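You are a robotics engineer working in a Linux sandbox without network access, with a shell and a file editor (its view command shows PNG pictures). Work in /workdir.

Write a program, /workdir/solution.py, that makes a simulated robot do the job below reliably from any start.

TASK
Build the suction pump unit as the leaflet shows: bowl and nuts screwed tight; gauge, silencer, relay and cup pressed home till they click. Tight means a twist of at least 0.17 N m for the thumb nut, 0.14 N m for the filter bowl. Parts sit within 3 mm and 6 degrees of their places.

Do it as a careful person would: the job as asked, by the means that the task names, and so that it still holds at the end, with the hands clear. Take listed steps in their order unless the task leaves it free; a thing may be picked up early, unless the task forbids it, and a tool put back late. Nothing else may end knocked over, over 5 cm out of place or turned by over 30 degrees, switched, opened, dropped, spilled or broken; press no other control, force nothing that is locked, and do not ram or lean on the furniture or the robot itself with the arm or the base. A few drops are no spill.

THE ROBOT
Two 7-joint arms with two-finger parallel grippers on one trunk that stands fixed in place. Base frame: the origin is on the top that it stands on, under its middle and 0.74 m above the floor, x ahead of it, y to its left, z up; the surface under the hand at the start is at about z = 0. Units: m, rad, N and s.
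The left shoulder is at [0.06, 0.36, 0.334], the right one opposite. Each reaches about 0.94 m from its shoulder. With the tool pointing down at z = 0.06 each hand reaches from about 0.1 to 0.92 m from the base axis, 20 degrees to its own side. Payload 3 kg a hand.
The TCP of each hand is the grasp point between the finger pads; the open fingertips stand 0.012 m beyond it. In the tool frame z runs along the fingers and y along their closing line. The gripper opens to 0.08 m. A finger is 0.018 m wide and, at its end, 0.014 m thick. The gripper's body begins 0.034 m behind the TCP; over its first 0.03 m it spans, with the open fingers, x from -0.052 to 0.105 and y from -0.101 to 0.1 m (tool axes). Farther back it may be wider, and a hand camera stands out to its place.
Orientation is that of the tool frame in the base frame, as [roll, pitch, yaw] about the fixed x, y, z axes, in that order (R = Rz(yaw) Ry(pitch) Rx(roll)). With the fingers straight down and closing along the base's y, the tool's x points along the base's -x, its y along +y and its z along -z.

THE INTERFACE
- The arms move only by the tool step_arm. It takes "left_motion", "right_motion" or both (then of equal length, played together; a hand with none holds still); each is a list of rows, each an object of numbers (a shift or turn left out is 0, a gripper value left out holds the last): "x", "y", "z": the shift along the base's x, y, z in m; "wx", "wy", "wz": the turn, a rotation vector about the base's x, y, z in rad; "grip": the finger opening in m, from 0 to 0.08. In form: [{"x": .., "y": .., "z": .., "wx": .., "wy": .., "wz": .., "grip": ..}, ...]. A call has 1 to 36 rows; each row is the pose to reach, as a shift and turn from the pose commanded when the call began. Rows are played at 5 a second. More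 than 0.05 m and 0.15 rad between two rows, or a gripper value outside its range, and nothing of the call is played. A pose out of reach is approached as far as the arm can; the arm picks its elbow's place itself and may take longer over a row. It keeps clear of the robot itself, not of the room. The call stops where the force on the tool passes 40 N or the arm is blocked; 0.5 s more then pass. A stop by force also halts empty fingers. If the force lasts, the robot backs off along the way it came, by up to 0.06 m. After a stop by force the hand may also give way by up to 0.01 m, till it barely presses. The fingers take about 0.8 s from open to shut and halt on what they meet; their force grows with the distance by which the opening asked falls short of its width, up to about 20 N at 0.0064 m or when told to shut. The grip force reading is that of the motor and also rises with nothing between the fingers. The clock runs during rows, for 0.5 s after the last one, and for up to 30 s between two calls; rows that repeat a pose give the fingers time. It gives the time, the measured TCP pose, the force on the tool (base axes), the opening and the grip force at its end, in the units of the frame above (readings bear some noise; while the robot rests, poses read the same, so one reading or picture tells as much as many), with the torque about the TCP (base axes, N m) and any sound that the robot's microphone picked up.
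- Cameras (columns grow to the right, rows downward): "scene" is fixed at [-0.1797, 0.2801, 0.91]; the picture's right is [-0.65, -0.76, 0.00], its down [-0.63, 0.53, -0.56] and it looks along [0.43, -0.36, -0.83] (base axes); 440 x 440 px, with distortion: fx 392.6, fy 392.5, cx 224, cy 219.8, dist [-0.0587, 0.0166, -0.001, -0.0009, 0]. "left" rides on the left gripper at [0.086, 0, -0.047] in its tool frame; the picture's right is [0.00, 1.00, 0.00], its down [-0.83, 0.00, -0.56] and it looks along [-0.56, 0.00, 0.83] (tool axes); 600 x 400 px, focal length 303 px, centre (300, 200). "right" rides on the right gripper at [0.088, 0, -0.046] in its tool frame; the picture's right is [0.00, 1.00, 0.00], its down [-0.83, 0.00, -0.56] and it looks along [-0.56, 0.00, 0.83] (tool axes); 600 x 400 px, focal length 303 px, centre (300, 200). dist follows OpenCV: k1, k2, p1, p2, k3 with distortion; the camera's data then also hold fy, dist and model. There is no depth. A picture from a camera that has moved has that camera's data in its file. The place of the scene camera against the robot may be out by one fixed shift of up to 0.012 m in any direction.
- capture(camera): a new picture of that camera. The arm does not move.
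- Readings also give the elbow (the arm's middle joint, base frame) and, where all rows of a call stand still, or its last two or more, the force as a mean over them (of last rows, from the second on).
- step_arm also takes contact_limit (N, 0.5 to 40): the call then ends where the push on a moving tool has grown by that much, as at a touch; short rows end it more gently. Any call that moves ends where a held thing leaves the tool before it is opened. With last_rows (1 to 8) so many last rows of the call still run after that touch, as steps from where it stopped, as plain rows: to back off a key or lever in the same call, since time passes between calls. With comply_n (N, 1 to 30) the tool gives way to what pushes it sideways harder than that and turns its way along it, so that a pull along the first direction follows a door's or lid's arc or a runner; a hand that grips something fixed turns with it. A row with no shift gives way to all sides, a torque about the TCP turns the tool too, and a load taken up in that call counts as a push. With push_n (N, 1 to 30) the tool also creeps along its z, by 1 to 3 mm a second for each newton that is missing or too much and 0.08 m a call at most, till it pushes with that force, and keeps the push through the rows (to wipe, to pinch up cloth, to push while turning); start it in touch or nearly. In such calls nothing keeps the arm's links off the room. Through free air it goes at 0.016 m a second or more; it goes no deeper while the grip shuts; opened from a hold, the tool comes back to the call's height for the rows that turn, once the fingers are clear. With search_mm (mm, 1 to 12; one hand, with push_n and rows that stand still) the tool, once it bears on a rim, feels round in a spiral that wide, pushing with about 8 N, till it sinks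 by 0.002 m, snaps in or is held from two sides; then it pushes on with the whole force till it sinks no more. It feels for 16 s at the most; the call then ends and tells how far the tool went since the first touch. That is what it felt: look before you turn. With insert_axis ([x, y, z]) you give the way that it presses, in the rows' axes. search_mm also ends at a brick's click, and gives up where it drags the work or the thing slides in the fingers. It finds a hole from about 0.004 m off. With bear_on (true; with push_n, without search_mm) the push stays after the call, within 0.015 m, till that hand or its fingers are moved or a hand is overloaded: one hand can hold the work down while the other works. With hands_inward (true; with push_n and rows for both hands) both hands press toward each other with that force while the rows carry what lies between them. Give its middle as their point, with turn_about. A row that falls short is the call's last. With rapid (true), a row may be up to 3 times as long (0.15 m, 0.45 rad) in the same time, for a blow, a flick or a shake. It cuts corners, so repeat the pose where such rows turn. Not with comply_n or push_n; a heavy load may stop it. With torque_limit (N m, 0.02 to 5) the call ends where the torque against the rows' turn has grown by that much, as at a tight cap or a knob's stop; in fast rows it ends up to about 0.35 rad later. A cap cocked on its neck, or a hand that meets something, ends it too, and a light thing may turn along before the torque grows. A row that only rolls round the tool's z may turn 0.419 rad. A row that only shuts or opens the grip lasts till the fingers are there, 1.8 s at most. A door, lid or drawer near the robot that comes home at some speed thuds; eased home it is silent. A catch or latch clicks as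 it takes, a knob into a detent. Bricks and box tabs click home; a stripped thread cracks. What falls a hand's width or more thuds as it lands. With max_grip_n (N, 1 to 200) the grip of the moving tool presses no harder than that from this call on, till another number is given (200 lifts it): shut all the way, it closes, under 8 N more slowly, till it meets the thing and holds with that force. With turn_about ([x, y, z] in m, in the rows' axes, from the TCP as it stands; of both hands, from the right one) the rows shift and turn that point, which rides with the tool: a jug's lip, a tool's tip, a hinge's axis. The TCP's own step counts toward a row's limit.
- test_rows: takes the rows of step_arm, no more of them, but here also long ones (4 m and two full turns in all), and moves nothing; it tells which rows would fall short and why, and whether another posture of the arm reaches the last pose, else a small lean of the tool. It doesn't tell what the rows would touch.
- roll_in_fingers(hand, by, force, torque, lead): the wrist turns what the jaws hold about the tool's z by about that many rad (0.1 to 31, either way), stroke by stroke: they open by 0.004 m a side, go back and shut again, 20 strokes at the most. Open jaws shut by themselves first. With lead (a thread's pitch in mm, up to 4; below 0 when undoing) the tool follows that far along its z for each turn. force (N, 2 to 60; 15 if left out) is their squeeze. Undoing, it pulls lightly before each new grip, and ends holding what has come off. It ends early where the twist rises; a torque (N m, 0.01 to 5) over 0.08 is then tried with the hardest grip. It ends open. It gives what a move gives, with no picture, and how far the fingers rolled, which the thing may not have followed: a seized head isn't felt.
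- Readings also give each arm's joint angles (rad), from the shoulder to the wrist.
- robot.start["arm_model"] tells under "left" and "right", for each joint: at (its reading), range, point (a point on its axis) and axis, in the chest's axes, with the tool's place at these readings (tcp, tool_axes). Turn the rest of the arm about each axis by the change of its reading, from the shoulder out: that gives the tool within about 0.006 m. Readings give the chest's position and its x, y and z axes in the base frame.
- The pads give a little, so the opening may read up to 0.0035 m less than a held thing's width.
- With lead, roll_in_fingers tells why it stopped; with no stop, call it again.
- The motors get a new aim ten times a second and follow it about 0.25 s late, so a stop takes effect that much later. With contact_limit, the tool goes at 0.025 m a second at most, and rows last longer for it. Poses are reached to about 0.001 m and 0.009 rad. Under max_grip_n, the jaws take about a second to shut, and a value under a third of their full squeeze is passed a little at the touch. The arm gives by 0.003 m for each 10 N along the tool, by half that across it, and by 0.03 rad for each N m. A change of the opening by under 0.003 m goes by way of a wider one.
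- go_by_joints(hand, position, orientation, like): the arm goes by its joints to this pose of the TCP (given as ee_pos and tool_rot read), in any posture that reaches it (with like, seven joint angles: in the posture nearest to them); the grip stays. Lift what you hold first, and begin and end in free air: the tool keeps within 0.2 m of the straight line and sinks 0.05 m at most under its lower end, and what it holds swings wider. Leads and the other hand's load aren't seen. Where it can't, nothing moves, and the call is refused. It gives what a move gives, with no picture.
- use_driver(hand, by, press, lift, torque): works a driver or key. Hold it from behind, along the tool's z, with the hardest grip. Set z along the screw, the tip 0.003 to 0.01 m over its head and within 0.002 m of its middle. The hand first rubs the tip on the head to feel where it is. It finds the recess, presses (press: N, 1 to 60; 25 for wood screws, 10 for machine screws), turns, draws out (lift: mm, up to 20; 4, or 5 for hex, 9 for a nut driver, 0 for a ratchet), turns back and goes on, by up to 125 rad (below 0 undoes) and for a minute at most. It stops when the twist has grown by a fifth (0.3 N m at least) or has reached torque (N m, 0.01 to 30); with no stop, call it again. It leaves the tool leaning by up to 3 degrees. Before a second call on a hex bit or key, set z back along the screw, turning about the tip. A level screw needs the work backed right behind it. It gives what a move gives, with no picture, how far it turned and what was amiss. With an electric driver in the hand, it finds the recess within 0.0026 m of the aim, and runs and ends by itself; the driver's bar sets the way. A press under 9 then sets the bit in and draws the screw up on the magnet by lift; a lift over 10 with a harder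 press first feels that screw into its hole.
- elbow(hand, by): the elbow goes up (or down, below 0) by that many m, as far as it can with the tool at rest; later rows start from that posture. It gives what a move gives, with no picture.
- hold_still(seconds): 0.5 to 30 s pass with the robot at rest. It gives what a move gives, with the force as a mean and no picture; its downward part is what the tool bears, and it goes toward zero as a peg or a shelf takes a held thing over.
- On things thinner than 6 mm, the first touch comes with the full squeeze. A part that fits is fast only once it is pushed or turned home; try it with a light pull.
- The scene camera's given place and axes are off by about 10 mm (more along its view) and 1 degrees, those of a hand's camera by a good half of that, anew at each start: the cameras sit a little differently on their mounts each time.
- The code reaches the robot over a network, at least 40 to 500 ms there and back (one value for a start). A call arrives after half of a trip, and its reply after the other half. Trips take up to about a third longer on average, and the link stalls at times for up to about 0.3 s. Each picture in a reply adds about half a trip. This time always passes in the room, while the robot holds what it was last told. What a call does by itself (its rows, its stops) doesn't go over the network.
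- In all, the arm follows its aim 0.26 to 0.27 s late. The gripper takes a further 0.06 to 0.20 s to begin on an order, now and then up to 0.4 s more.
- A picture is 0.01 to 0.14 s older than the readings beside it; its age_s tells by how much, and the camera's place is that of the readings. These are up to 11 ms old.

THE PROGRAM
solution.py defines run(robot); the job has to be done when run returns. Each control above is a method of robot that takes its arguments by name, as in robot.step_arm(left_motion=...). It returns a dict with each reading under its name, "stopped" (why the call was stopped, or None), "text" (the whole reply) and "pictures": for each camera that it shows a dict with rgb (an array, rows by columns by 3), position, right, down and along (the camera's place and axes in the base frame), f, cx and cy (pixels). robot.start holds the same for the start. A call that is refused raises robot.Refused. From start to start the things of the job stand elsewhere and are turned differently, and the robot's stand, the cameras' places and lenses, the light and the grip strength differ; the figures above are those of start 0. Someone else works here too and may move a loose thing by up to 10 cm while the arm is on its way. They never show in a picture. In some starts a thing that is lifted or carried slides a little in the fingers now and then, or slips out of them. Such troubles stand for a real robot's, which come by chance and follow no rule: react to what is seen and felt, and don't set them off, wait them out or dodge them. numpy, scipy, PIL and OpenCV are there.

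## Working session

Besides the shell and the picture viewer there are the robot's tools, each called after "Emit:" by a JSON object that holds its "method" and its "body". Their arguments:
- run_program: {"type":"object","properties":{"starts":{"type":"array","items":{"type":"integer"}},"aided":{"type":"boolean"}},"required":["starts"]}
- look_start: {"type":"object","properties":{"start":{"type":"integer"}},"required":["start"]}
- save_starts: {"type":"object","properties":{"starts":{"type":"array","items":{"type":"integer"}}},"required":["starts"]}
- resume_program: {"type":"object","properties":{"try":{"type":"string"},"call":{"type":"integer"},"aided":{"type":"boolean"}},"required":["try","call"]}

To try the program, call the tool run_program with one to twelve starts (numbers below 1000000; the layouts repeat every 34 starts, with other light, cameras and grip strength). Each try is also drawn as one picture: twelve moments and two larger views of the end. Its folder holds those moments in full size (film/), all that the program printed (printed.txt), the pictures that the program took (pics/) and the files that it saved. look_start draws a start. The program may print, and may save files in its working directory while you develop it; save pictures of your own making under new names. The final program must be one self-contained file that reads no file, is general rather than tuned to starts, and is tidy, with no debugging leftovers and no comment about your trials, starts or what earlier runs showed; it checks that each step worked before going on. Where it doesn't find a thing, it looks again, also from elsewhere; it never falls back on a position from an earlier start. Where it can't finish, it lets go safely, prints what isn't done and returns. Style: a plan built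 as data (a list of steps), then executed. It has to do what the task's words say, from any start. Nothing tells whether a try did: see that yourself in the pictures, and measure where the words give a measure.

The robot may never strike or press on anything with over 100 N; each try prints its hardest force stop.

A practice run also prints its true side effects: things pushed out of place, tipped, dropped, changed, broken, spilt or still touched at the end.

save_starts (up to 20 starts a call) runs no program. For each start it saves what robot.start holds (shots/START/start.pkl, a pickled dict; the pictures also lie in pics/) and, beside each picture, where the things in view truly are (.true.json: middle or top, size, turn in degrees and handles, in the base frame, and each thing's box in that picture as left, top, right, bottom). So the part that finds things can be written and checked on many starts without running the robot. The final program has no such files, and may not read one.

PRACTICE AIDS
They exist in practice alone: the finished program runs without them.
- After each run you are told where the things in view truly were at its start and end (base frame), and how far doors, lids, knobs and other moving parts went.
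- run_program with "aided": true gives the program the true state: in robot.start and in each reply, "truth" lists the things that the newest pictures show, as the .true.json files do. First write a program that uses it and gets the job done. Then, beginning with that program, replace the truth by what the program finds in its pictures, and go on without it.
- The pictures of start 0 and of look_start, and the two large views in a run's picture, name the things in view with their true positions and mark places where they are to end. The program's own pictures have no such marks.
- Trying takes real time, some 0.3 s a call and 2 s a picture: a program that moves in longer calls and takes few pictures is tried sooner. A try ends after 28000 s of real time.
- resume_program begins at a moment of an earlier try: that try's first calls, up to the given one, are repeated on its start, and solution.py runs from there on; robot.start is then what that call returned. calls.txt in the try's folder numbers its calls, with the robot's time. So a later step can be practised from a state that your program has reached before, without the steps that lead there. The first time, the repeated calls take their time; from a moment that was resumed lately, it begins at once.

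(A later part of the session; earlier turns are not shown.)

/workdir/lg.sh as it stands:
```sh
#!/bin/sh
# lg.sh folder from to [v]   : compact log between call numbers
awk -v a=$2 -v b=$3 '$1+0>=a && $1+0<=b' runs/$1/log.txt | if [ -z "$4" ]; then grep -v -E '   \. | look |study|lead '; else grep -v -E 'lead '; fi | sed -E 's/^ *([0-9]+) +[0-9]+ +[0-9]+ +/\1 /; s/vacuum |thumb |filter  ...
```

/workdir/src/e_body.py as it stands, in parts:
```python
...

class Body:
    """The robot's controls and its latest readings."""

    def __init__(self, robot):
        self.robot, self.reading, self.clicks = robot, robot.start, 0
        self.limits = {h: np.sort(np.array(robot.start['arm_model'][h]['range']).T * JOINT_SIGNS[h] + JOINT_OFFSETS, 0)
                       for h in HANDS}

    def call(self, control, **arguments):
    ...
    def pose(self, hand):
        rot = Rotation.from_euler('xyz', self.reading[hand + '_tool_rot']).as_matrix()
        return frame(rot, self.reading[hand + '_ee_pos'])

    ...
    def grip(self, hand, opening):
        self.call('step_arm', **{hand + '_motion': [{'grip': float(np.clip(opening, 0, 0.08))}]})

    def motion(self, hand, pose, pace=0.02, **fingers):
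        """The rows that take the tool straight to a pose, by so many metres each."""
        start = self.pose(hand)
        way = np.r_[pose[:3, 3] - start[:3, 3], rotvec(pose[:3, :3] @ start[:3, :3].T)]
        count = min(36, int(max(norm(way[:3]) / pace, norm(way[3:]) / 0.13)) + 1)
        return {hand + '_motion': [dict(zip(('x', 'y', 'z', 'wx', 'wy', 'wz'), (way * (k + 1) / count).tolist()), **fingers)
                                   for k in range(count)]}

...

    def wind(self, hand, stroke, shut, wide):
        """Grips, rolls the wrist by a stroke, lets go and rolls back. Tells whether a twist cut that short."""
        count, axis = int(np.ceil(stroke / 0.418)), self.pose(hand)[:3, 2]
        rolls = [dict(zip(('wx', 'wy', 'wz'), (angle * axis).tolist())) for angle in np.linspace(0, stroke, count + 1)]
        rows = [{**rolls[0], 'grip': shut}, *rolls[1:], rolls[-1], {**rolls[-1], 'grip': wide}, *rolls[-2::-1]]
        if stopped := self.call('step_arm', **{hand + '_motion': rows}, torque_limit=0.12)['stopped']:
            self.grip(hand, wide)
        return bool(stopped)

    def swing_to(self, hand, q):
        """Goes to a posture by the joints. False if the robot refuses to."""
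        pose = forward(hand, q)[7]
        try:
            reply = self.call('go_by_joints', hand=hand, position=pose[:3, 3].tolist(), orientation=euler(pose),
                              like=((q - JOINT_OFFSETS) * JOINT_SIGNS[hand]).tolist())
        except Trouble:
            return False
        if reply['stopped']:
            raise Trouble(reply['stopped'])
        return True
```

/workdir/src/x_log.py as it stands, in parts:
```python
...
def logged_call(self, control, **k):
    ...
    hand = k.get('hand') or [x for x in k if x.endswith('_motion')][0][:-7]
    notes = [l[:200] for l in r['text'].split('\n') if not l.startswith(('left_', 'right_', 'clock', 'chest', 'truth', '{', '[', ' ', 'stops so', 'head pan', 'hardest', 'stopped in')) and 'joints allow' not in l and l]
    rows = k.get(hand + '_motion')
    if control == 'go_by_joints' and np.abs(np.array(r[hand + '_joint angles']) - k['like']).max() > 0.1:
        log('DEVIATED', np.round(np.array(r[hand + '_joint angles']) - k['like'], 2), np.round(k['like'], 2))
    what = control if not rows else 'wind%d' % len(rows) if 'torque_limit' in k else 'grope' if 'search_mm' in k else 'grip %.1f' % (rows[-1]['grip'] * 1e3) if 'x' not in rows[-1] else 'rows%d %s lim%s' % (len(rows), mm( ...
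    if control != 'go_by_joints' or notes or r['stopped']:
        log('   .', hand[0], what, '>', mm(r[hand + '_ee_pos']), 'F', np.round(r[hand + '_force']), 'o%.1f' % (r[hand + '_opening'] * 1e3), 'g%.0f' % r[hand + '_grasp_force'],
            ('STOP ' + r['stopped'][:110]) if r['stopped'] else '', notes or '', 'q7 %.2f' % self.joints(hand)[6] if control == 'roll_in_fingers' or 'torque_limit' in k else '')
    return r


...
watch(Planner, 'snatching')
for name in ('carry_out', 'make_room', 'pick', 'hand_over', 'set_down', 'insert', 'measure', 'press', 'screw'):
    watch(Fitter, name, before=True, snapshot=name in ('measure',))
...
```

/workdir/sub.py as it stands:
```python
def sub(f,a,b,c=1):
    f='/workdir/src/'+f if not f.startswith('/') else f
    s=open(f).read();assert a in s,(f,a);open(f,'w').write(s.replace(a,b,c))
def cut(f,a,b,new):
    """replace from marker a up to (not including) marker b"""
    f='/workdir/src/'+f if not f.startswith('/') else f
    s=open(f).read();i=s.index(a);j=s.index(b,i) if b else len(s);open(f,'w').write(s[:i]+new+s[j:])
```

```bash
cd /workdir && for s in 138 145 148 149 151 153 136 137 139 140; do echo == $s; grep -E '!!|REFUSED|DEVIATED|TEST|Traceback|make_room|hand_over|set_down|carry_out' runs/025_start$s/log.txt | grep -v -E 'not tight|\.\. ' | sed -E 's/^ *([0-9]+) +([0-9]+) +[0-9]+ +/\1 \2s /; s/vacuum |thumb |filter |bronze |suction |rubber |clamp |valve //g; s/carry_out /#/' | cut -c1-110 | tr '\n' ';' | cut -c1-2500; echo; done
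```

```text
== 138
31 54s DEVIATED [-0.1   0.01  0.1  -0.   -0.01  0.    0.  ] [ 0.48  0.08  0.14  2.39 -0.01  1.14 -1.  ];50 92s #pad;51 108s DEVIATED [-0.11 -0.    0.11  0.    0.01 -0.01 -0.01] [ 0.57 -0.04 -0.11  2.73 -0.39  0.87 -1.37];87 180s #pump;114 238s #plate;147 309s #nut;152 322s DEVIATED [-0.1   0.    0.1  -0.   -0.01  0.    0.01] [ 0.91  0.09 -0.04  2.53 -0.14  0.99 -1.17];186 389s DEVIATED [-0.23  0.    0.23 -0.   -0.02  0.    0.01] [ 0.83  0.03 -0.07  2.6   0.52  0.52 -1.8 ];187 390s DEVIATED [-0.23  0.    0.23 -0.   -0.02  0.    0.02] [ 0.83  0.03 -0.07  2.6   0.52  0.52 -1.8 ];432 1234s set_down ;

== 145
26 42s !! travel right ([-1.923 -0.961 -0.771 -2.403 -0.101  1.089  0.202], [-2.155 -0.809 -0.63  -2.407 -0.04;38 64s DEVIATED [-0.14  0.01  0.14 -0.    0.    0.   -0.01] [ 1.76 -0.03 -0.95  2.38  0.09  1.43  1.53];60 104s #pad;70 137s DEVIATED [-0.14  0.    0.13  0.   -0.03 -0.    0.02] [ 0.9   0.07  0.39  2.65 -0.07  0.42 -2.21];92 182s #pump;110 224s DEVIATED [-0.11 -0.    0.11  0.    0.01  0.   -0.01] [ 0.75 -0.05 -0.09  2.65  0.21  0.77 -2.69];126 253s #plate;144 290s DEVIATED [ 0.14 -0.   -0.14 -0.   -0.01  0.01  0.01] [ 0.52 -0.01  0.19  2.8   0.    0.35 -0.9 ];161 324s #nut;306 756s DEVIATED [-0.11 -0.    0.11 -0.    0.01  0.   -0.01] [ 0.72 -0.04 -0.1   2.73  0.93  0.59 -1.2 ];332 851s DEVIATED [-0.15  0.    0.15 -0.    0.01 -0.   -0.01] [ 0.68 -0.04 -0.06  2.72  0.93  0.59 -1.2 ];333 852s DEVIATED [-0.15  0.    0.15  0.    0.01 -0.   -0.  ] [ 0.68 -0.04 -0.06  2.72  0.93  0.59 -1.2 ];381 1012s #nut;482 1269s DEVIATED [ 0.1 -0.  -0.1  0.  -0.  -0.  -0. ] [ 0.11 -0.07  0.13  2.03 -0.09  1.14  0.23];530 1428s DEVIATED [ 0.11 -0.   -0.11 -0.   -0.01 -0.    0.  ] [ 0.12 -0.07  0.11  2.03 -0.08  1.15  0.22];533 1433s #coil;534 1436s DEVIATED [ 0.18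 -0.   -0.18 -0.   -0.01  0.    0.  ] [-0.39 -0.03  0.24  2.7  -0.6   0.8   0.4 ];535 1437s DEVIATED [ 0.18 -0.   -0.18  0.   -0.01  0.    0.  ] [-0.39 -0.03  0.24  2.7  -0.6   0.8   0.4 ];569 1511s #element;571 1516s DEVIATED [-0.11 -0.01  0.1  -0.   -0.01  0.01  0.01] [ 0.65  0.1  -0.79  2.62 -0.9   0.51 -2.  ];599 1580s DEVIATED [ 0.1   0.   -0.1  -0.   -0.01  0.    0.  ] [ 0.59 -0.09 -0.12  2.76  0.28  0.91 -1.8 ];600 1580s #nut;627 1634s DEVIATED [ 0.13  0.   -0.12 -0.   -0.    0.    0.  ] [ 0.31 -0.03  0.01  1.91 -0.    1.21 -0.13];673 1788s DEVIATED [ 0.12 -0.   -0.12  0.    0.   -0.01  0.  ] [ 0.1   0.01  0.25  1.9  -0.19  1.22 -0.41];752 2136s #bowl;813 2287s DEVIATED [ 0.11 -0.   -0.11  0.   -0.01 -0.    0.  ] [ 0.23 -0.11  0.08  2.05 -0.05  1.16 -0.13];816 2293s #silencer;819 2301s DEVIATED [ 0.31  0.11 -0.21  0.02 -0.48 -0.05  0.35] [-0.42 -1.2   0.48  2.64  0.4   0.71 -0.29];821 2304s make_room <silencer [168 -441 22] t0 y-7 err[0.1 0.4 0.0]> [347.0 -211.9 19.0];835 2344s set_down ;854 2386s DEVIATED [-0.21 -0.    0.21 -0.    0.01  0.01 -0.01] [ 1.11 -0.01 -0.26  2.86 -0.02  0.31 -0.17];855 2387s DEVIATED [-0.21  0.    0.21 -0.    0.01  0.01 -0.  ] [ 1.11 -0.01 -0.26  2.86 -0.02  0.31 -0.17];868 2420s hand_over pass>g0/43.0/w16 c0.3;869 2422s REFUSED go_by_joints was refused: it found no way ther

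== 148
27 42s DEVIATED [-0.12  0.    0.12 -0.   -0.02  0.01  0.01] [ 0.54  0.13  0.01  2.04 -0.27  1.52 -0.4 ];52 87s #pad;55 108s DEVIATED [-0.15 -0.    0.15 -0.   -0.02  0.    0.02] [ 0.84  0.09 -0.14  2.52  0.06  1.01 -0.97];66 135s REFUSED go_by_joints was refused: it found no way there; nothing moved [ 0.77  0.27  0.03  2.35 -1.23 ;83 177s #pump;88 191s DEVIATED [-0.1   0.    0.11  0.    0.02 -0.   -0.02] [ 1.52 -0.17 -0.51  2.9  -0.17  0.87 -0.97];105 231s REFUSED go_by_joints was refused: it found no way there; nothing moved [-0.01 -0.45  1.53  2.5  -0.54;106 232s REFUSED go_by_joints was refused: it found no way there; nothing moved [-0.01 -0.45  1.53  2.5  -0.54;111 243s DEVIATED [ 0.2   0.09 -0.07 -0.01 -0.11  0.07  0.16] [-0.21 -1.39  0.45  2.66 -0.27  1.64  0.55];120 261s #plate;152 327s DEVIATED [ 0.11  0.   -0.11 -0.   -0.01  0.01  0.  ] [ 0.23 -0.08  0.04  2.04 -0.06  1.13 -0.19];155 333s #nut;158 339s DEVIATED [-0.16 -0.    0.15  0.   -0.01 -0.    0.01] [ 1.01  0.04 -0.43  2.79  0.06  0.33  0.  ];159 340s DEVIATED [-0.16 -0.    0.15  0.   -0.01 -0.    0.01] [ 1.01  0.04 -0.43  2.79  0.06  0.33  0.  ];160 343s DEVIATED [ 0.13 -0.   -0.12 -0.    0.02  0.   -0.01] [-0.07  0.05  0.62  2.79 -0.06  0.33  0.6 ];241 583s DEVIATED [-0.1  0.   0.1 -0.  -0.   0.  -0. ] [ 0.71 -0.03 -0.13  2.62  0.27  0.91 -1.2 ];301 786s DEVIATED [-0.12 -0.    0.12 -0.   -0.    0.    0.  ] [ 0.9  -0.02 -0.32  2.62  0.27  0.9  -1.2 ];378 1052s #nut;477 1288s #coil;481 1298s DEVIATED [-0.12 -0.    0.12 -0.   -0.02  0.    0.01] [ 0.11  0.06 -0.45  2.75 -0.76  0.33 -1.2 ];484 1311s DEVIATED [ 0.29  0.   -0.29  0.    0.   -0.   -0.  ] [-0.27  0.02 -0.07  2.76 -1.44  0.43 -0.83];485 1313s DEVIATED [ 0.54 -0.   -0.54  0.    0.    0.   -0.01] [-0.52 -0.01  0.2   2.77 -2.1   0.52 -0.47];486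 1314s DEVIATED [ 0.17 -0.   -0.17 -0.    0.01  0.   -0.01] [-0.15 -0.01 -0.18  2.77 -2.1   0.53 -0.48];487 1315s DEVIATED [ 0.17 -0.   -0.17 -0.    0.01  0.   -0.01] [-0.15 -0.01 -0.18  2.77 -2.1   0.53 -0.48];488 1317s DEVIATED [ 0.92  0.   -0.92  0.    0.01  0.01 -0.02] [-0.89 -0.01  0.57  2.77 -2.1   0.52 -0.47];489 1320s DEVIATED [ 0.92  0.   -0.92  0.    0.01  0.01 -0.02] [-0.89 -0.01  0.57  2.77 -2.1   0.52 -0.47];490 1321s DEVIATED [-0.17  0.    0.17 -0.    0.01 -0.   -0.01] [ 0.19 -0.01 -0.52  2.77 -2.1   0.53 -0.48];491 1322s DEVIATED [-0.17  0.    0.17 -0.    0.01 -0.   -0.01] [ 0.19 -0.01 -0.52  2.77 -2.1   0.53 -0.48];492 1324s DEVIATED [-0.47  0.01  0.47 -0.    0.   -0.01 -0.  ] [ 0.4

== 149
27 42s !! travel right ([-1.922 -0.954 -0.768 -2.403 -0.096  1.095  0.202], [-2.157 -0.803 -0.625 -2.407 -0.03;27 42s !! travel right ([-2.494 -0.812 -0.699 -2.69   0.093  1.367  0.802], [-2.277 -0.985 -0.884 -2.692 -0.01;28 46s !! travel left ([ 0.523 -1.46  -1.651 -1.124 -0.674  2.021  1.973], [-2.547  1.184  1.115 -1.153 -0.169;41 69s DEVIATED [-0.16  0.    0.16 -0.    0.01 -0.   -0.01] [ 1.78 -0.03 -0.98  2.38  0.08  1.43  1.53];57 96s #pad;91 175s #pump;118 226s #plate;151 289s #nut;164 313s DEVIATED [-0.11  0.    0.11 -0.   -0.    0.    0.  ] [ 0.68  0.03  0.1   2.69 -0.01  0.42  0.27];415 1208s set_down ;

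== 151
45 83s DEVIATED [-0.13  0.    0.13  0.    0.   -0.01 -0.01] [ 0.08 -0.05 -0.55  2.58 -0.49  0.88 -2.2 ];54 99s REFUSED go_by_joints was refused: it found no way there; nothing moved [ 1.37  1.13 -0.11  0.73  0.37  ;55 102s REFUSED go_by_joints was refused: it found no way there; nothing moved [ 1.37  1.13 -0.11  0.73  0.37 ;55 102s REFUSED go_by_joints was refused: it found no way there; nothing moved [ 1.3   1.12 -0.    0.76  0.16 ;56 104s REFUSED go_by_joints was refused: it found no way there; nothing moved [ 1.3   1.12 -0.    0.76  0.16 ;57 105s REFUSED go_by_joints was refused: it found no way there; nothing moved [ 1.3   1.12 -0.    0.76  0.16 ;59 107s REFUSED go_by_joints was refused: it found no way there; nothing moved [ 1.37  1.13 -0.11  0.73  0.37 ;59 107s REFUSED go_by_joints was refused: it found no way there; nothing moved [ 1.34  1.12 -0.06  0.74  0.26 ;59 107s REFUSED go_by_joints was refused: it found no way there; nothing moved [ 1.32  1.12 -0.03  0.75  0.21 ;61 109s REFUSED go_by_joints was refused: it found no way there; nothing moved [ 1.34  1.12 -0.06  0.74  0.26 ;63 111s REFUSED go_by_joints was refused: it found no way there; nothing moved [ 1.37  1.13 -0.11  0.73  0.37 ;63 111s REFUSED go_by_joints was refused: it found no way there; nothing moved [ 1.35  1.13 -0.08  0.74  0.31 ;63 111s REFUSED go_by_joints was refused: it found no way there; nothing moved [ 1.37  1.13 -0.11  0.73  0.37 ;63 111s REFUSED go_by_joints was refused: it found no way there; nothing moved [1.28 1.13 0.1  0.74 0.11 0.85 ;65 113s REFUSED go_by_joints was refused: it found no way there; nothing moved [ 1.37  1.13 -0.11  0.73  0.37 ;65 113s REFUSED go_by_joints was refused: it found no way there; nothing moved [ 1.12  1.17  0.48  0.73 -0.28 ;69 117s REFUSED go_by_joints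 was refused: it found no way there; nothing moved [ 1.1   0.99  0.34  1.11 -0.13 ;70 119s REFUSED go_by_joints was refused: it found no way there; nothing moved [ 1.1   0.99  0.34  1.11 -0.13 ;71 120s REFUSED go_by_joints was refused: it found no way there; nothing moved [ 1.1   0.99  0.34  1.11 -0.13 ;74 123s #pad;81 153s make_room <pad [228 -293 14] t0 y-115 err[0.4 -0.1 -0.0]> [352.4 -519.8 9.0];91 178s set_down ;115 234s REFUSED go_by_joints was refused: it found no way there; nothing moved [-0.82 -0.06  0.32  2.88 -1.43;117 237s REFUSED go_by_joints was refused: it found no way there; nothing moved [-0.71 -0.08  0.19  2.85 -0.51;136 272s #pump;140 279s DEVIATED [-0.19  0.    0.19  0.   -0

== 153
25 35s !! travel right ([-2.203 -0.706 -0.91  -2.62   0.011  1.366  0.202], [-2.017 -0.912 -1.073 -2.618 -0.09;26 39s DEVIATED [ 0.14  0.   -0.14 -0.   -0.01  0.    0.01] [ 0.45 -0.08 -0.03  2.6   0.16  1.08 -0.8 ];48 72s #pad;64 116s DEVIATED [ 0.19 -0.   -0.2   0.   -0.03 -0.    0.03] [ 0.54 -0.04  0.15  2.8   0.02  0.38 -0.9 ];65 117s DEVIATED [ 0.19 -0.   -0.2   0.   -0.03 -0.    0.02] [ 0.54 -0.04  0.15  2.8   0.02  0.38 -0.9 ];66 118s DEVIATED [-0.14  0.    0.14  0.    0.01 -0.   -0.  ] [ 0.87 -0.04 -0.19  2.8  -0.02  0.38 -0.87];82 162s #pump;109 210s #plate;145 273s DEVIATED [-0.12  0.    0.12 -0.   -0.02  0.    0.01] [ 0.65  0.1   0.18  2.52 -0.4   0.86 -2.  ];146 273s !! measure  the plate does not sit on its site;175 329s #nut;452 1169s set_down ;

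== 136
37 67s DEVIATED [-0.11  0.    0.11  0.   -0.01 -0.01  0.01] [0.55 0.05 0.6  2.48 0.23 0.83 0.52];57 107s #pad;62 129s DEVIATED [ 0.14  0.15 -0.03  0.02 -0.07 -0.14  0.12] [ 0.88 -1.66  0.87  2.75  0.84  1.91 -0.15];64 131s make_room <pad [21 151 6] t0 y-120 err[0.2 0.2 -0.0]> [300.0 -73.3 9.0];64 131s !! travel left array the left arm found no way;76 156s make_room <pad [21 151 6] t0 y150 err[0.1 0.0 0.0]> [300.0 -73.3 9.0];78 165s DEVIATED [ 0.71  0.48 -0.11 -0.   -0.46  0.01  0.64] [ 0.74 -1.59  0.63  2.38  0.22  1.72  0.17];90 191s !! pick  the hand met something on its way down;99 215s DEVIATED [ 0.97  0.11  0.11 -0.07 -0.96  0.65  0.32] [ 1.56 -1.13  0.06  1.79 -0.61  0.66 -1.67];103 221s make_room <pad [21 151 6] t0 y150 err[-0.1 -0.1 0.0]> [300.0 -73.3 9.0];105 238s DEVIATED [-4.9   0.07 -0.42  0.09 -0.77  0.77 -0.45] [ 2.71 -0.97  0.26  2.02 -1.81  1.12 -1.23];115 256s !! pick  the hand met something on its way down;125 277s make_room <pad [21 151 6] t0 y60 err[-0.1 -0.2 0.0]> [300.0 -73.3 9.0];142 319s !! feel  the pad slipped out of the fingers;164 356s DEVIATED [ 0.11  0.   -0.11  0.   -0.01 -0.    0.01] [-0.57 -0.03  0.58  2.66  0.    0.91 -1.57];174 378s DEVIATED [ 1.13  0.64 -0.36 -0.08 -0.83  0.41  0.87] [ 1.38 -1.59  0.66  2.5   0.07  1.35 -0.5 ];177 382s make_room <pad [21 149 6] t0 y-127 err[-0.5 0.5 0.0]> [300.0 -73.3 9.0];179 393s DEVIATED [ 0.64  0.54  0.   -0.1  -0.16  0.44  0.6 ] [ 1.15 -1.49  0.69  2.19 -0.56  2.07  0.05];193 424s set_down ;208 460s DEVIATED [-0.26 -0.    0.26  0.    0.02 -0.   -0.02] [ 1.09 -0.05 -0.12  2.72  0.    0.95  1.03];209 462s DEVIATED [-0.26 -0.    0.26  0.    0.02 -0.   -0.02] [ 1.09 -0.05 -0.12  2.72  0.    0.95  1.03];237 522s #pump;247 543s DEVIATED [ 0.16 -0.   -0.16 -0.    0.03  0.   -0.02] [-0.34  0.07  0.47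  2.69 -0.07  0.41  0.2 ];248 544s DEVIATED [ 0.16 -0.   -0.16  0.    0.02 -0.   -0.02] [-0.34  0.07  0.47  2.69 -0.07  0.41  0.2 ];254 556s DEVIATED [-0.13  0.    0.13  0.   -0.01 -0.01  0.  ] [ 0.97  0.03 -0.36  2.75 -0.02  0.35 -2.  ];280 610s DEVIATED [ 0.39  0.21 -0.15  0.04 -0.38 -0.19  0.28] [ 1.5  -1.14  0.64  2.32  0.75  1.17  0.84];280 610s REFUSED go_by_joints was refused: it found no way there; nothing moved [ 1.57 -1.49 -0.04  2.46  0.34;281 612s DEVIATED [ 0.37  0.05 -0.13  0.01 -0.33 -0.06  0.28] [ 1.73 -1.21  0.23  2.41  0.35  1.2   0.71];282 614s DEVIATED [ 0.19  0.21  0.07 -0.02 -0.24  0.11  0.18] [ 2.21 -1.39  0.79  1.93 -0.33  1.37  0.62];321 693s #plate;324 703s DEVIATED [-0

== 137
33 62s DEVIATED [-0.12  0.    0.12  0.    0.02  0.   -0.01] [ 0.68 -0.11 -0.16  2.65  0.33  1.02  1.4 ];38 72s DEVIATED [-0.23  0.01  0.23 -0.    0.01  0.   -0.01] [ 1.39 -0.02 -0.86  2.48 -0.08  1.1  -2.  ];39 73s DEVIATED [-0.23  0.01  0.23  0.    0.01  0.   -0.01] [ 1.39 -0.02 -0.86  2.48 -0.08  1.1  -2.  ];55 112s #pad;58 130s DEVIATED [-0.37  0.01  0.38 -0.    0.04  0.   -0.03] [ 1.3  -0.02 -0.9   2.84 -0.08  0.32 -0.57];59 131s DEVIATED [-0.37  0.01  0.38 -0.    0.04  0.   -0.03] [ 1.3  -0.02 -0.9   2.84 -0.08  0.32 -0.57];86 198s #pump;116 270s #plate;145 338s #nut;148 347s DEVIATED [-0.21  0.    0.2  -0.    0.02  0.   -0.02] [ 1.62 -0.08 -0.29  2.37  0.15  1.3   1.32];155 363s DEVIATED [-0.16  0.    0.16  0.   -0.01 -0.    0.  ] [ 1.2   0.03  0.17  2.66  0.37  0.63 -2.47];156 364s DEVIATED [-0.16  0.    0.16  0.   -0.01 -0.    0.  ] [ 1.2   0.03  0.17  2.66  0.37  0.63 -2.47];375 1154s #nut;476 1420s DEVIATED [ 0.14  0.   -0.14 -0.   -0.01  0.    0.  ] [-0.   -0.1   0.29  2.12 -0.19  1.12 -0.27];502 1518s DEVIATED [ 0.14  0.   -0.13 -0.   -0.02  0.    0.02] [-0.   -0.1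   0.28  2.12 -0.19  1.12 -0.26];554 1724s DEVIATED [ 0.14  0.   -0.13 -0.   -0.02  0.    0.01] [-0.   -0.11  0.29  2.12 -0.19  1.12 -0.27];580 1860s DEVIATED [ 0.13  0.   -0.13  0.   -0.01 -0.    0.  ] [-0.01 -0.1   0.29  2.12 -0.19  1.12 -0.26];606 1998s DEVIATED [ 0.13  0.   -0.12  0.   -0.01 -0.    0.01] [-0.01 -0.1   0.3   2.12 -0.19  1.12 -0.27];632 2134s DEVIATED [ 0.13 -0.   -0.13  0.   -0.01 -0.    0.01] [-0.   -0.11  0.29  2.13 -0.19  1.12 -0.26];658 2258s DEVIATED [ 0.14  0.01 -0.13 -0.   -0.02  0.    0.02] [-0.01 -0.11  0.29  2.13 -0.19  1.11 -0.27];661 2263s set_down ;

== 139
28 44s DEVIATED [-0.42  0.13  0.13 -0.03  0.18  0.18 -0.24] [-0.85 -1.05 -0.41  2.16  0.46  1.78  0.42];29 46s DEVIATED [-0.26  0.11  0.02 -0.05  0.01  0.17 -0.2 ] [-1.41 -1.02 -0.45  1.83  0.92  2.65 -0.28];55 90s DEVIATED [-0.1   0.    0.1  -0.   -0.01  0.    0.01] [ 0.45  0.03  0.06  1.86 -0.15  1.29 -0.36];63 105s #pad;100 196s DEVIATED [ 0.11  0.   -0.11 -0.   -0.    0.    0.  ] [-0.29 -0.04  0.35  2.8   0.27  0.6  -2.8 ];101 196s #pump;138 277s #plate;173 346s #nut;174 348s DEVIATED [-0.12 -0.    0.12 -0.    0.01  0.   -0.01] [ 0.87 -0.04  0.31  2.74  0.33  0.8  -1.2 ];209 414s DEVIATED [-0.1   0.    0.1  -0.   -0.01 -0.    0.  ] [ 0.22  0.05  0.05  1.81 -0.05  1.24  0.16];249 527s DEVIATED [-0.1  -0.    0.1   0.   -0.01  0.    0.01] [ 0.22  0.05  0.05  1.8  -0.05  1.24  0.16];349 840s DEVIATED [-0.1   0.    0.11 -0.   -0.    0.    0.01] [ 0.21  0.05  0.06  1.81 -0.05  1.24  0.16];401 1022s DEVIATED [-0.11 -0.    0.11  0.   -0.01 -0.    0.01] [ 0.21  0.05  0.06  1.81 -0.06  1.24  0.16];450 1201s set_down ;

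== 140
52 82s #pad;70 133s DEVIATED [ 0.21 -0.   -0.2   0.    0.01 -0.   -0.01] [ 0.64  0.05  0.13  2.68 -0.02  0.41 -0.67];71 134s DEVIATED [ 0.21 -0.   -0.2   0.    0.02 -0.   -0.01] [ 0.64  0.05  0.13  2.68 -0.02  0.41 -0.67];72 135s DEVIATED [-0.13 -0.    0.13  0.   -0.02 -0.    0.02] [ 0.97  0.05 -0.2   2.68  0.02  0.41 -0.7 ];80 145s DEVIATED [ 0.52 -0.   -0.51 -0.    0.02  0.01 -0.02] [ 0.32  0.02  0.45  2.7   0.04  0.39 -0.72];81 147s DEVIATED [ 0.52 -0.   -0.51 -0.    0.02  0.01 -0.02] [ 0.32  0.02  0.45  2.7   0.04  0.39 -0.72];82 148s DEVIATED [-0.3  -0.    0.29  0.   -0.02  0.    0.01] [ 1.13  0.02 -0.36  2.7   0.07  0.4  -0.75];83 149s DEVIATED [-0.3  -0.    0.29  0.   -0.02  0.    0.01] [ 1.13  0.02 -0.36  2.7   0.07  0.4  -0.75];84 151s DEVIATED [-0.13 -0.    0.13  0.   -0.01  0.    0.01] [ 1.47  0.02 -0.69  2.7   0.09  0.4  -0.76];98 176s #pump;118 222s DEVIATED [-0.12 -0.01  0.11  0.    0.01 -0.   -0.01] [ 0.42 -0.05  0.45  2.48 -0.25  0.95 -2.15];121 227s REFUSED go_by_joints was refused: it found no way there; nothing moved [ 0.87  0.63  0.04  1.29  0.04;122 229s REFUSED go_by_joints was refused: it found no way there; nothing moved [ 0.87  0.63  0.04  1.29  0.04;123 231s REFUSED go_by_joints was refused: it found no way there; nothing moved [ 0.87  0.63  0.04  1.29  0.04;124 232s REFUSED go_by_joints was refused: it found no way there; nothing moved [ 0.87  0.63  0.04  1.29  0.04;138 257s #plate;171 319s #nut;199 370s DEVIATED [-0.14 -0.    0.14  0.   -0.01 -0.    0.01] [ 0.77  0.03 -0.02  2.59  0.52  0.52 -1.8 ];312 752s #nut;329 784s !! close_on right <nut [328 128 14] t0 y76 err[-97.1 0.9 -0.5]> [327.9 127.9 25.0] 0.0232 the fingers;433 1024s DEVIATED [ 0.12  0.   -0.11 -0.   -0.01  0.    0.01] [ 0.09 -0.11  0.12  2.1  -0.08  1.11  0.25];485 1210s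 DEVIATED [ 0.11  0.   -0.11 -0.   -0.01  0.    0.01] [ 0.09 -0.11  0.12  2.1  -0.08  1.12  0.25];511 1337s DEVIATED [ 0.12  0.   -0.11  0.   -0.01 -0.    0.01] [ 0.08 -0.11  0.13  2.09 -0.08  1.12  0.25];563 1590s DEVIATED [ 0.12  0.   -0.11 -0.   -0.01  0.    0.01] [ 0.08 -0.11  0.13  2.1  -0.08  1.12  0.25];589 1702s DEVIATED [ 0.11 -0.   -0.1  -0.   -0.01  0.    0.01] [ 0.08 -0.11  0.13  2.09 -0.08  1.12  0.25];592 1707s set_down ;
```

```bash
cd /workdir && W=170 ./lg.sh 025_start136 461 500 v | grep -E 'wind|roll' ; for s in 145 151; do awk '/carry_out filter bowl/{c=1} /carry_out bronze/{c=0} c' runs/025_start$s/log.txt | grep -E 'screwing|wind|roll_in|SITS|!!' | sed -E 's/^ *([0-9]+) +[0-9]+ +[0-9]+ +/\1 /; s/\(the readings.*q7/q7/; s/; the commanded.*q7/ q7/; s/stopped in //; s/<chassis.*//;s/roll_in_fingers/roll/' | cut -c1-150; done
```

```text
473 . l wind11 > [296.1 -22.5 61.6] F [ 0. -1. -0.] o21.9 g22 STOP row 4 (left hand): the torque grew by the amount asked
476 . l roll_in_fingers > [295.7 -22.2 61.2] F [-0. -0.  1.] o37.5 g0  ['fingers rolled: 1.641', 'strokes: 2'] q7 1.00
478 . l roll_in_fingers > [295.8 -22.2 60.9] F [-0. -1.  1.] o37.3 g0  ['fingers rolled: 1.641', 'strokes: 2'] q7 0.96
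480 . l roll_in_fingers > [294.9 -23.0 61.1] F [-0.  0. -0.] o37.5 g0  ['fingers rolled: 1.641', 'strokes: 2'] q7 0.94
482 . l roll_in_fingers > [295.8 -22.3 61.3] F [-0. -1. -0.] o37.7 g0  ['fingers rolled: 1.641', 'strokes: 2'] q7 0.95
484 . l roll_in_fingers > [296.4 -21.6 60.3] F [ 1. -0. -1.] o37.4 g0  ['fingers rolled: 1.641', 'strokes: 2'] q7 0.93
499 . l wind11 > [295.9 -21.6 62.0] F [ 1. -0. -0.] o23.3 g26 STOP row 3 (left hand): the torque grew by the amount asked
784 SITS at 31.8 <filter bowl [264 -187 56] t0 y-73 err[-0.4 0.5 0.6]> 
784 screwing 0.034 0.0425 = (l:g0/34.0/w42 t0 c0.1, 2.5)
792 . l wind15 > [263.7 -187.4 58.7] F [-0.  0.  1.] o42.8 g0   q7 0.25
794 . l wind15 > [264.0 -187.0 58.8] F [-1.  0.  0.] o42.8 g0   q7 0.25
796 . l wind15 > [263.5 -185.4 60.1] F [-0.  0.  0.] o42.7 g0   q7 0.25
798 . l wind15 > [263.6 -187.3 59.1] F [ 0. -0.  0.] o42.7 g0   q7 0.24
800 . l wind15 > [263.6 -186.5 59.8] F [-0.  0. -0.] o42.6 g0   q7 0.24
802 . l wind15 > [262.7 -186.5 58.8] F [ 0. -0.  1.] o42.6 g0   q7 0.24
804 . l wind15 > [264.4 -186.3 59.1] F [-0. -0. -1.] o42.5 g0   q7 0.24
806 . l wind15 > [263.8 -185.7 59.1] F [2. 1. 1.] o34.0 g16 STOP row 5 (left hand): the torque grew by the amount asked q7 1.16
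809 . l roll > [262.3 -185.4 59.7] F [-1. -0. -0.] o54.2 g0 STOP the twist at the wrist rose to the torque asked for ['fingers rolled: 0.017', 'stroke
816 SITS at 26.0 <filter bowl [262 -186 50] t0 y-74 err[0.4 1.2 0.8]> 
712 SITS at 31.4 <filter bowl [268 -592 55] t0 y-46 err[0.2 0.7 0.2]> 
712 screwing 0.034 0.0425 = (r:g0/34.0/w42 t0 c1.6, 2.5)
722 . r wind15 > [268.1 -591.9 59.7] F [ 0. -1. -0.] o42.2 g0   q7 -1.02
724 . r wind15 > [267.9 -592.0 59.0] F [-1. -1. -0.] o42.2 g0   q7 -1.00
726 . r wind15 > [268.1 -592.7 59.8] F [-0. -0.  0.] o42.2 g0   q7 -1.00
728 . r wind15 > [268.5 -592.4 59.4] F [0. 1. 0.] o42.8 g0   q7 -1.00
730 . r wind15 > [268.4 -591.6 59.4] F [-0.  0. -0.] o42.8 g0   q7 -1.00
732 . r wind15 > [268.1 -592.8 58.8] F [0. 0. 1.] o42.7 g0   q7 -1.01
734 . r wind15 > [268.7 -592.3 60.0] F [-0.  0.  0.] o42.8 g0   q7 -1.00
736 . r wind15 > [268.2 -592.7 59.5] F [-0. -2. -0.] o34.1 g14 STOP row 6 (right hand): the torque grew by the amount asked q7 0.27
739 . r roll > [267.8 -591.9 59.2] F [0. 1. 1.] o53.1 g0 STOP the twist at the wrist rose to the torque asked for ['fingers rolled: 0.017', 'strokes: 
747 SITS at 26.0 <filter bowl [268 -592 50] t0 y-46 err[0.2 1.3 0.8]> 
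```

```bash
cd /workdir && sed -i 's/DEVIATED/DEVIATED/' lg.sh && n=$(grep -n 'carry_out vacuum gauge' runs/025_start151/log.txt | cut -d: -f1); tail -n +$n runs/025_start151/log.txt | grep -v -E '   \. |study|lead |look ' | sed -E 's/^ *([0-9]+) +([0-9]+) +[0-9]+ +/\1 \2 /; s/vacuum |thumb |filter |bronze |suction |rubber |clamp |valve //g' | cut -c1-170 | head -50; W=200 ./lg.sh 025_start153 126 175
```

```text
782 1934 carry_out gauge
782 1934 find gauge
782 1934 examine <gauge [182 -508 20] t0 y-79 err[0.5 0.1 -0.5]>
786 1941 = (<gauge [182 -508 22] t0 y-1 err[0.4 -0.2 0.5]>)
786 1941 = <gauge [182 -508 22] t0 y-1 err[0.4 -0.2 0.5]>
786 1941 best None = (r:g30/39.1/w42 t30 c2.6, r:g30/39.1/w42 t30 c1.8)
786 1941 pick <gauge [182 -508 22] t0 y-1 err[0.4 -0.2 0.5]> r:g30/39.1/w42 t30 c2.6
798 1965 !! close_on right <gauge [182 -508 22] t0 y-61 err[75.3 -31.2 0.5] T180> [184.0 -511.3 40.1] 0.0416 the fingers missed the gauge
798 1965 .. pick  the fingers missed the gauge
799 1970 find gauge
799 1970 examine <gauge [182 -508 22] t0 y-1 err[75.4 -31.2 0.5] T180>
801 1974 DEVIATED [ 0.11 -0.   -0.1  -0.   -0.    0.    0.  ] [ 0.07 -0.02 -0.91  2.66  0.19  1.55 -0.97]
806 1982 = ()
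806 1982 examine <gauge [109 -477 22] t179 y179 err[1.8 0.5 1.4]>
810 1991 = (<gauge [108 -477 21] t180 y-174 err[0.9 0.5 -0.2]>)
810 1991 = <gauge [108 -477 21] t180 y-174 err[0.9 0.5 -0.2]>
810 1991 best None = None
810 1991 make_room <gauge [108 -477 21] t180 y-174 err[0.9 0.5 -0.2]> [269.4 -522.9 20.5]
810 1991 snatching  = r:None t60 c3.5
810 1991 pick <gauge [108 -477 21] t180 y-174 err[0.9 0.5 -0.2]> r:None t60 c3.5
818 2010 close_on right <gauge [108 -477 21] t180 y-174 err[0.6 -0.1 -0.2]> [109.1 -479.3 37.8] None = g121/3.4/w14
819 2015 set_down 
825 2032 find gauge
825 2032 examine <gauge [158 -766 21] t179 y-145 err[0.1 0.2 -0.4]>
828 2038 DEVIATED [ 0.13  0.   -0.12 -0.    0.03  0.   -0.02] [-1.18  0.1  -0.14  2.67  0.05  0.4   0.2 ]
830 2042 DEVIATED [ 0.14  0.   -0.13  0.    0.05 -0.   -0.04] [-1.45  0.1   0.1   2.67 -0.08  0.37 -1.8 ]
831 2042 = (<gauge [158 -766 21] t179 y-178 err[-0.1 0.2 -0.2]>)
831 2042 = <gauge [158 -766 21] t179 y-178 err[-0.1 0.2 -0.2]>
831 2042 best None = None
831 2042 make_room <gauge [158 -766 21] t179 y-178 err[-0.1 0.2 -0.2]> [269.4 -522.9 20.5]
831 2042 !! make_room  the hands have no room at the gauge
831 2042 find gauge
831 2042 examine <gauge [158 -766 21] t179 y-178 err[-0.1 0.2 -0.2]>
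832 2044 DEVIATED [ 0.14 -0.   -0.14  0.    0.05 -0.   -0.04] [-1.45  0.1   0.11  2.67 -0.08  0.37 -1.8 ]
835 2048 = (<gauge [158 -766 21] t179 y179 err[-0.0 -0.0 0.0]>)
835 2048 = <gauge [158 -766 21] t179 y179 err[-0.0 -0.0 0.0]>
835 2048 best None = None
835 2048 make_room <gauge [158 -766 21] t179 y179 err[-0.0 -0.0 0.0]> [269.4 -522.9 20.5]
835 2048 snatching  = r:None t0 c0.4
835 2048 pick <gauge [158 -766 21] t179 y179 err[-0.0 -0.0 0.0]> r:None t0 c0.4
842 2063 close_on right <gauge [158 -766 21] t179 y179 err[0.0 0.1 0.0]> [158.0 -765.9 24.0] None = g179/18.0/w41
843 2068 set_down 
849 2084 find gauge
849 2084 examine <gauge [160 -767 21] t179 y149 err[-0.4 -0.3 0.2]>
853 2090 = (<gauge [160 -768 21] t180 y-180 err[-0.4 -0.5 0.0]>)
853 2090 = <gauge [160 -768 21] t180 y-180 err[-0.4 -0.5 0.0]>
853 2090 best None = None
853 2090 make_room <gauge [160 -768 21] t180 y-180 err[-0.4 -0.5 0.0]> [269.4 -522.9 20.5]
853 2090 !! make_room  the hands have no room at the gauge
853 2090 find gauge
126 best hold right g0/6.1/w46 = (r:g0/6.1/w46 t0 c1.0)
126 insert plate r:g0/6.1/w46 t0 c1.0
134 regard (view#134, view#131) = 0.0007926
134 in hand was <plate [352 -121 107] t0 y90 err[-0.4 -0.1 0.5]> now <plate [352 -121 107] t0 y90 err[-0.4 0.2 0.0]>
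134 refit_chassis (view#134, view#131) (<plate [352 -121 107] t0 y90 err[-0.4 0.2 0.0]>) = 0.0006508
138 measure plate right
142 refit_chassis (view#139, view#142) = 0.0003867
142 examine <plate [352 -122 48] t0 y90 err[0.0 0.3 -0.5]>
145 DEVIATED [-0.12  0.    0.12 -0.   -0.02  0.    0.01] [ 0.65  0.1   0.18  2.52 -0.4   0.86 -2.  ]
146 = (<plate [351 -122 48] t0 y90 err[-0.6 0.3 -1.1]>)
146 !! measure  the plate does not sit on its site
146 .. insert  the plate does not sit on its site
146 find plate
146 examine <plate [351 -122 48] t0 y90 err[-0.6 0.3 -1.1]>
150 = (<plate [352 -122 49] t0 y91 err[-0.2 0.0 -0.4]>)
150 = <plate [352 -122 49] t0 y91 err[-0.2 0.0 -0.4]>
150 best None = (l:g0/9.5/w46 t0 c0.0, l:g0/9.5/w46 t0 c0.5)
150 pick <plate [352 -122 49] t0 y91 err[-0.2 0.0 -0.4]> l:g0/9.5/w46 t0 c0.0
159 close_on left <plate [352 -122 49] t0 y-89 err[-0.1 0.1 -0.3]> [351.9 -121.9 55.7] 0.0456 = g0/9.3/w46
160 best hold left g0/9.3/w46 = (l:g0/9.3/w46 t0 c0.5)
160 insert plate l:g0/9.3/w46 t0 c0.5
166 regard (view#166, view#164) = 0.000869
166 in hand was <plate [352 -120 108] t0 y-90 err[-0.5 0.6 0.5]> now <plate [352 -121 107] t0 y-90 err[-0.5 -0.1 0.3]>
166 refit_chassis (view#166, view#164) (<plate [352 -121 107] t0 y-90 err[-0.5 -0.1 0.3]>) = 0.0003376
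170 measure plate left
175 refit_chassis (view#171, view#175) = 0.0003372
175 SITS at 42.4 <plate [352 -121 45] t0 y-90 err[-0.3 -0.7 -0.1]> <chassis [310 -171 41] t0 y-90 err[-0.3 0.4 -0.2]>
175 = True
175 carry_out nut
175 find nut
175 examine <nut [456 169 14] t0 y-6 err[-0.2 -0.3 -0.5]>
```

```bash
cd /workdir && cat > /tmp/e2.py <<'EOF'
from sub import *
cut('e_body.py',"    def wind(","    def swing_to",'''    def wind(self, hand, stroke, pace, shut, wide, torque):
        """Grips, rolls the wrist by a stroke, lets go and rolls back. Tells whether it met the torque on the way."""
        start, count = self.pose(hand), int(np.ceil(stroke / pace))
        rolls = [dict(zip(('wx', 'wy', 'wz'), (angle * start[:3, 2]).tolist())) for angle in np.linspace(0, stroke, count + 1)]
        back = rolls[::int(ROLL_PACE / pace)][::-1]
        rows = [{**rolls[0], 'grip': shut}, *rolls[1:], rolls[-1], {**rolls[-1], 'grip': wide}, *back[back[0] is rolls[-1]:]]
        if stopped := self.call('step_arm', **{hand + '_motion': rows}, torque_limit=torque)['stopped']:
            self.grip(hand, wide)
            self.call('step_arm', **self.motion(hand, start))
        return 'torque grew' in str(stopped)

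''')
sub('e_body.py',"class Body:","ROLL_PACE = 0.418\n\n\nclass Body:")
EOF
python3 /tmp/e2.py; sed -n 1,12p src/e_body.py; grep -n "def screw" -A32 src/h_skills.py | head -5; for s in 145 148 151; do grep -h 'screwing' runs/025_start$s/log.txt | cut -c14-90 | uniq -c -f3; done; W=170 ./lg.sh 025_start148 616 900 v | grep -E 'STOP|SITS|screwing' | cut -c1-150
```

```text
# ---------------------------------------------------------------- the robot

ROLL_PACE = 0.418


class Body:
    """The robot's controls and its latest readings."""

    def __init__(self, robot):
        self.robot, self.reading, self.clicks = robot, robot.start, 0
        self.limits = {h: np.sort(np.array(robot.start['arm_model'][h]['range']).T * JOINT_SIGNS[h] + JOINT_OFFSETS, 0)
                       for h in HANDS}
368:    def screw(self, step):
369-        """Runs a nut or the bowl down its thread with a light grip, then turns it on till it takes its torque."""
370-        bench, body, width = self.bench, self.body, KINDS[step.part].holds[0][1] * MM
371-        planner = Planner(bench, self.placed, bench.chassis.pose @ step.seat(step.home))
372-        if not (plan := planner.screwing(step.grip * MM, width + 0.0075)):
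      9    screwing 0.0138 0.0307 = (l:g0/13.8/w31 t0 c1.8, 1.65)
      4    screwing 0.0138 0.0307 = (l:g0/13.8/w31 t0 c1.5, 2.5)
      1    screwing 0.034 0.0425 = (l:g0/34.0/w42 t0 c0.1, 2.5)
      8    screwing 0.0138 0.0307 = (l:g0/13.8/w31 t0 c1.8, 1.65)
      1    screwing 0.0138 0.0307 = (l:g0/13.8/w31 t0 c1.7, 0.5)
      5    screwing 0.0138 0.0307 = (l:g0/13.8/w31 t0 c1.8, 0.5)
      1    screwing 0.0138 0.0307 = (l:g0/13.8/w31 t0 c1.9, 0.5)
      1    screwing 0.0138 0.0307 = (l:g0/13.8/w31 t0 c2.0, 0.5)
      1    screwing 0.0138 0.0307 = (r:g0/13.8/w31 t0 c3.4, 1.65)
      1    screwing 0.0138 0.0307 = (r:g0/13.8/w31 t0 c2.2, 1.65)
      5    screwing 0.0138 0.0307 = (r:g0/13.8/w31 t0 c2.1, 1.65)
      1    screwing 0.0138 0.0307 = (r:g0/13.8/w31 t0 c1.8, 2.5)
      1    screwing 0.034 0.0425 = (r:g0/34.0/w42 t0 c1.6, 2.5)
621 SITS at 73.1 <nut [221 -316 80] t0 y-151 err[-0.3 -0.0 0.6]> <chassis [265 -225 41] t0 y-91 err[0.5 0.1 -0.2]>
621 screwing 0.0138 0.0307 = (l:g0/13.8/w31 t0 c1.7, 0.5)
793 . l wind7 > [220.8 -315.5 80.7] F [ 0. -0.  1.] o23.4 g14 STOP row 4 (left hand): the torque grew by the amount asked
811 SITS at 67.4 <nut [220 -316 74] t0 y-151 err[2.3 0.3 0.9]> <chassis [264 -224 41] t0 y-91 err[0.8 0.6 -0.2]>
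811 screwing 0.0138 0.0307 = (l:g0/13.8/w31 t0 c1.8, 0.5)
823 . l wind7 > [221.0 -314.9 80.7] F [-2. -1.  0.] o21.7 g11 STOP row 3 (left hand): the torque grew by the amount asked
841 SITS at 67.5 <nut [220 -315 74] t0 y-151 err[2.7 -0.3 1.0]> <chassis [263 -224 41] t0 y-91 err[0.4 0.9 -0.2]>
841 screwing 0.0138 0.0307 = (l:g0/13.8/w31 t0 c1.8, 0.5)
853 . l wind7 > [219.6 -315.4 80.7] F [0. 1. 1.] o22.3 g12 STOP row 4 (left hand): the torque grew by the amount asked
871 SITS at 67.5 <nut [219 -315 74] t0 y-151 err[2.0 -0.4 1.0]> <chassis [263 -224 41] t0 y-91 err[1.0 0.7 -0.2]>
871 screwing 0.0138 0.0307 = (l:g0/13.8/w31 t0 c1.8, 0.5)
883 . l wind7 > [219.9 -315.2 80.3] F [1. 2. 0.] o22.1 g13 STOP row 4 (left hand): the torque grew by the amount asked
```

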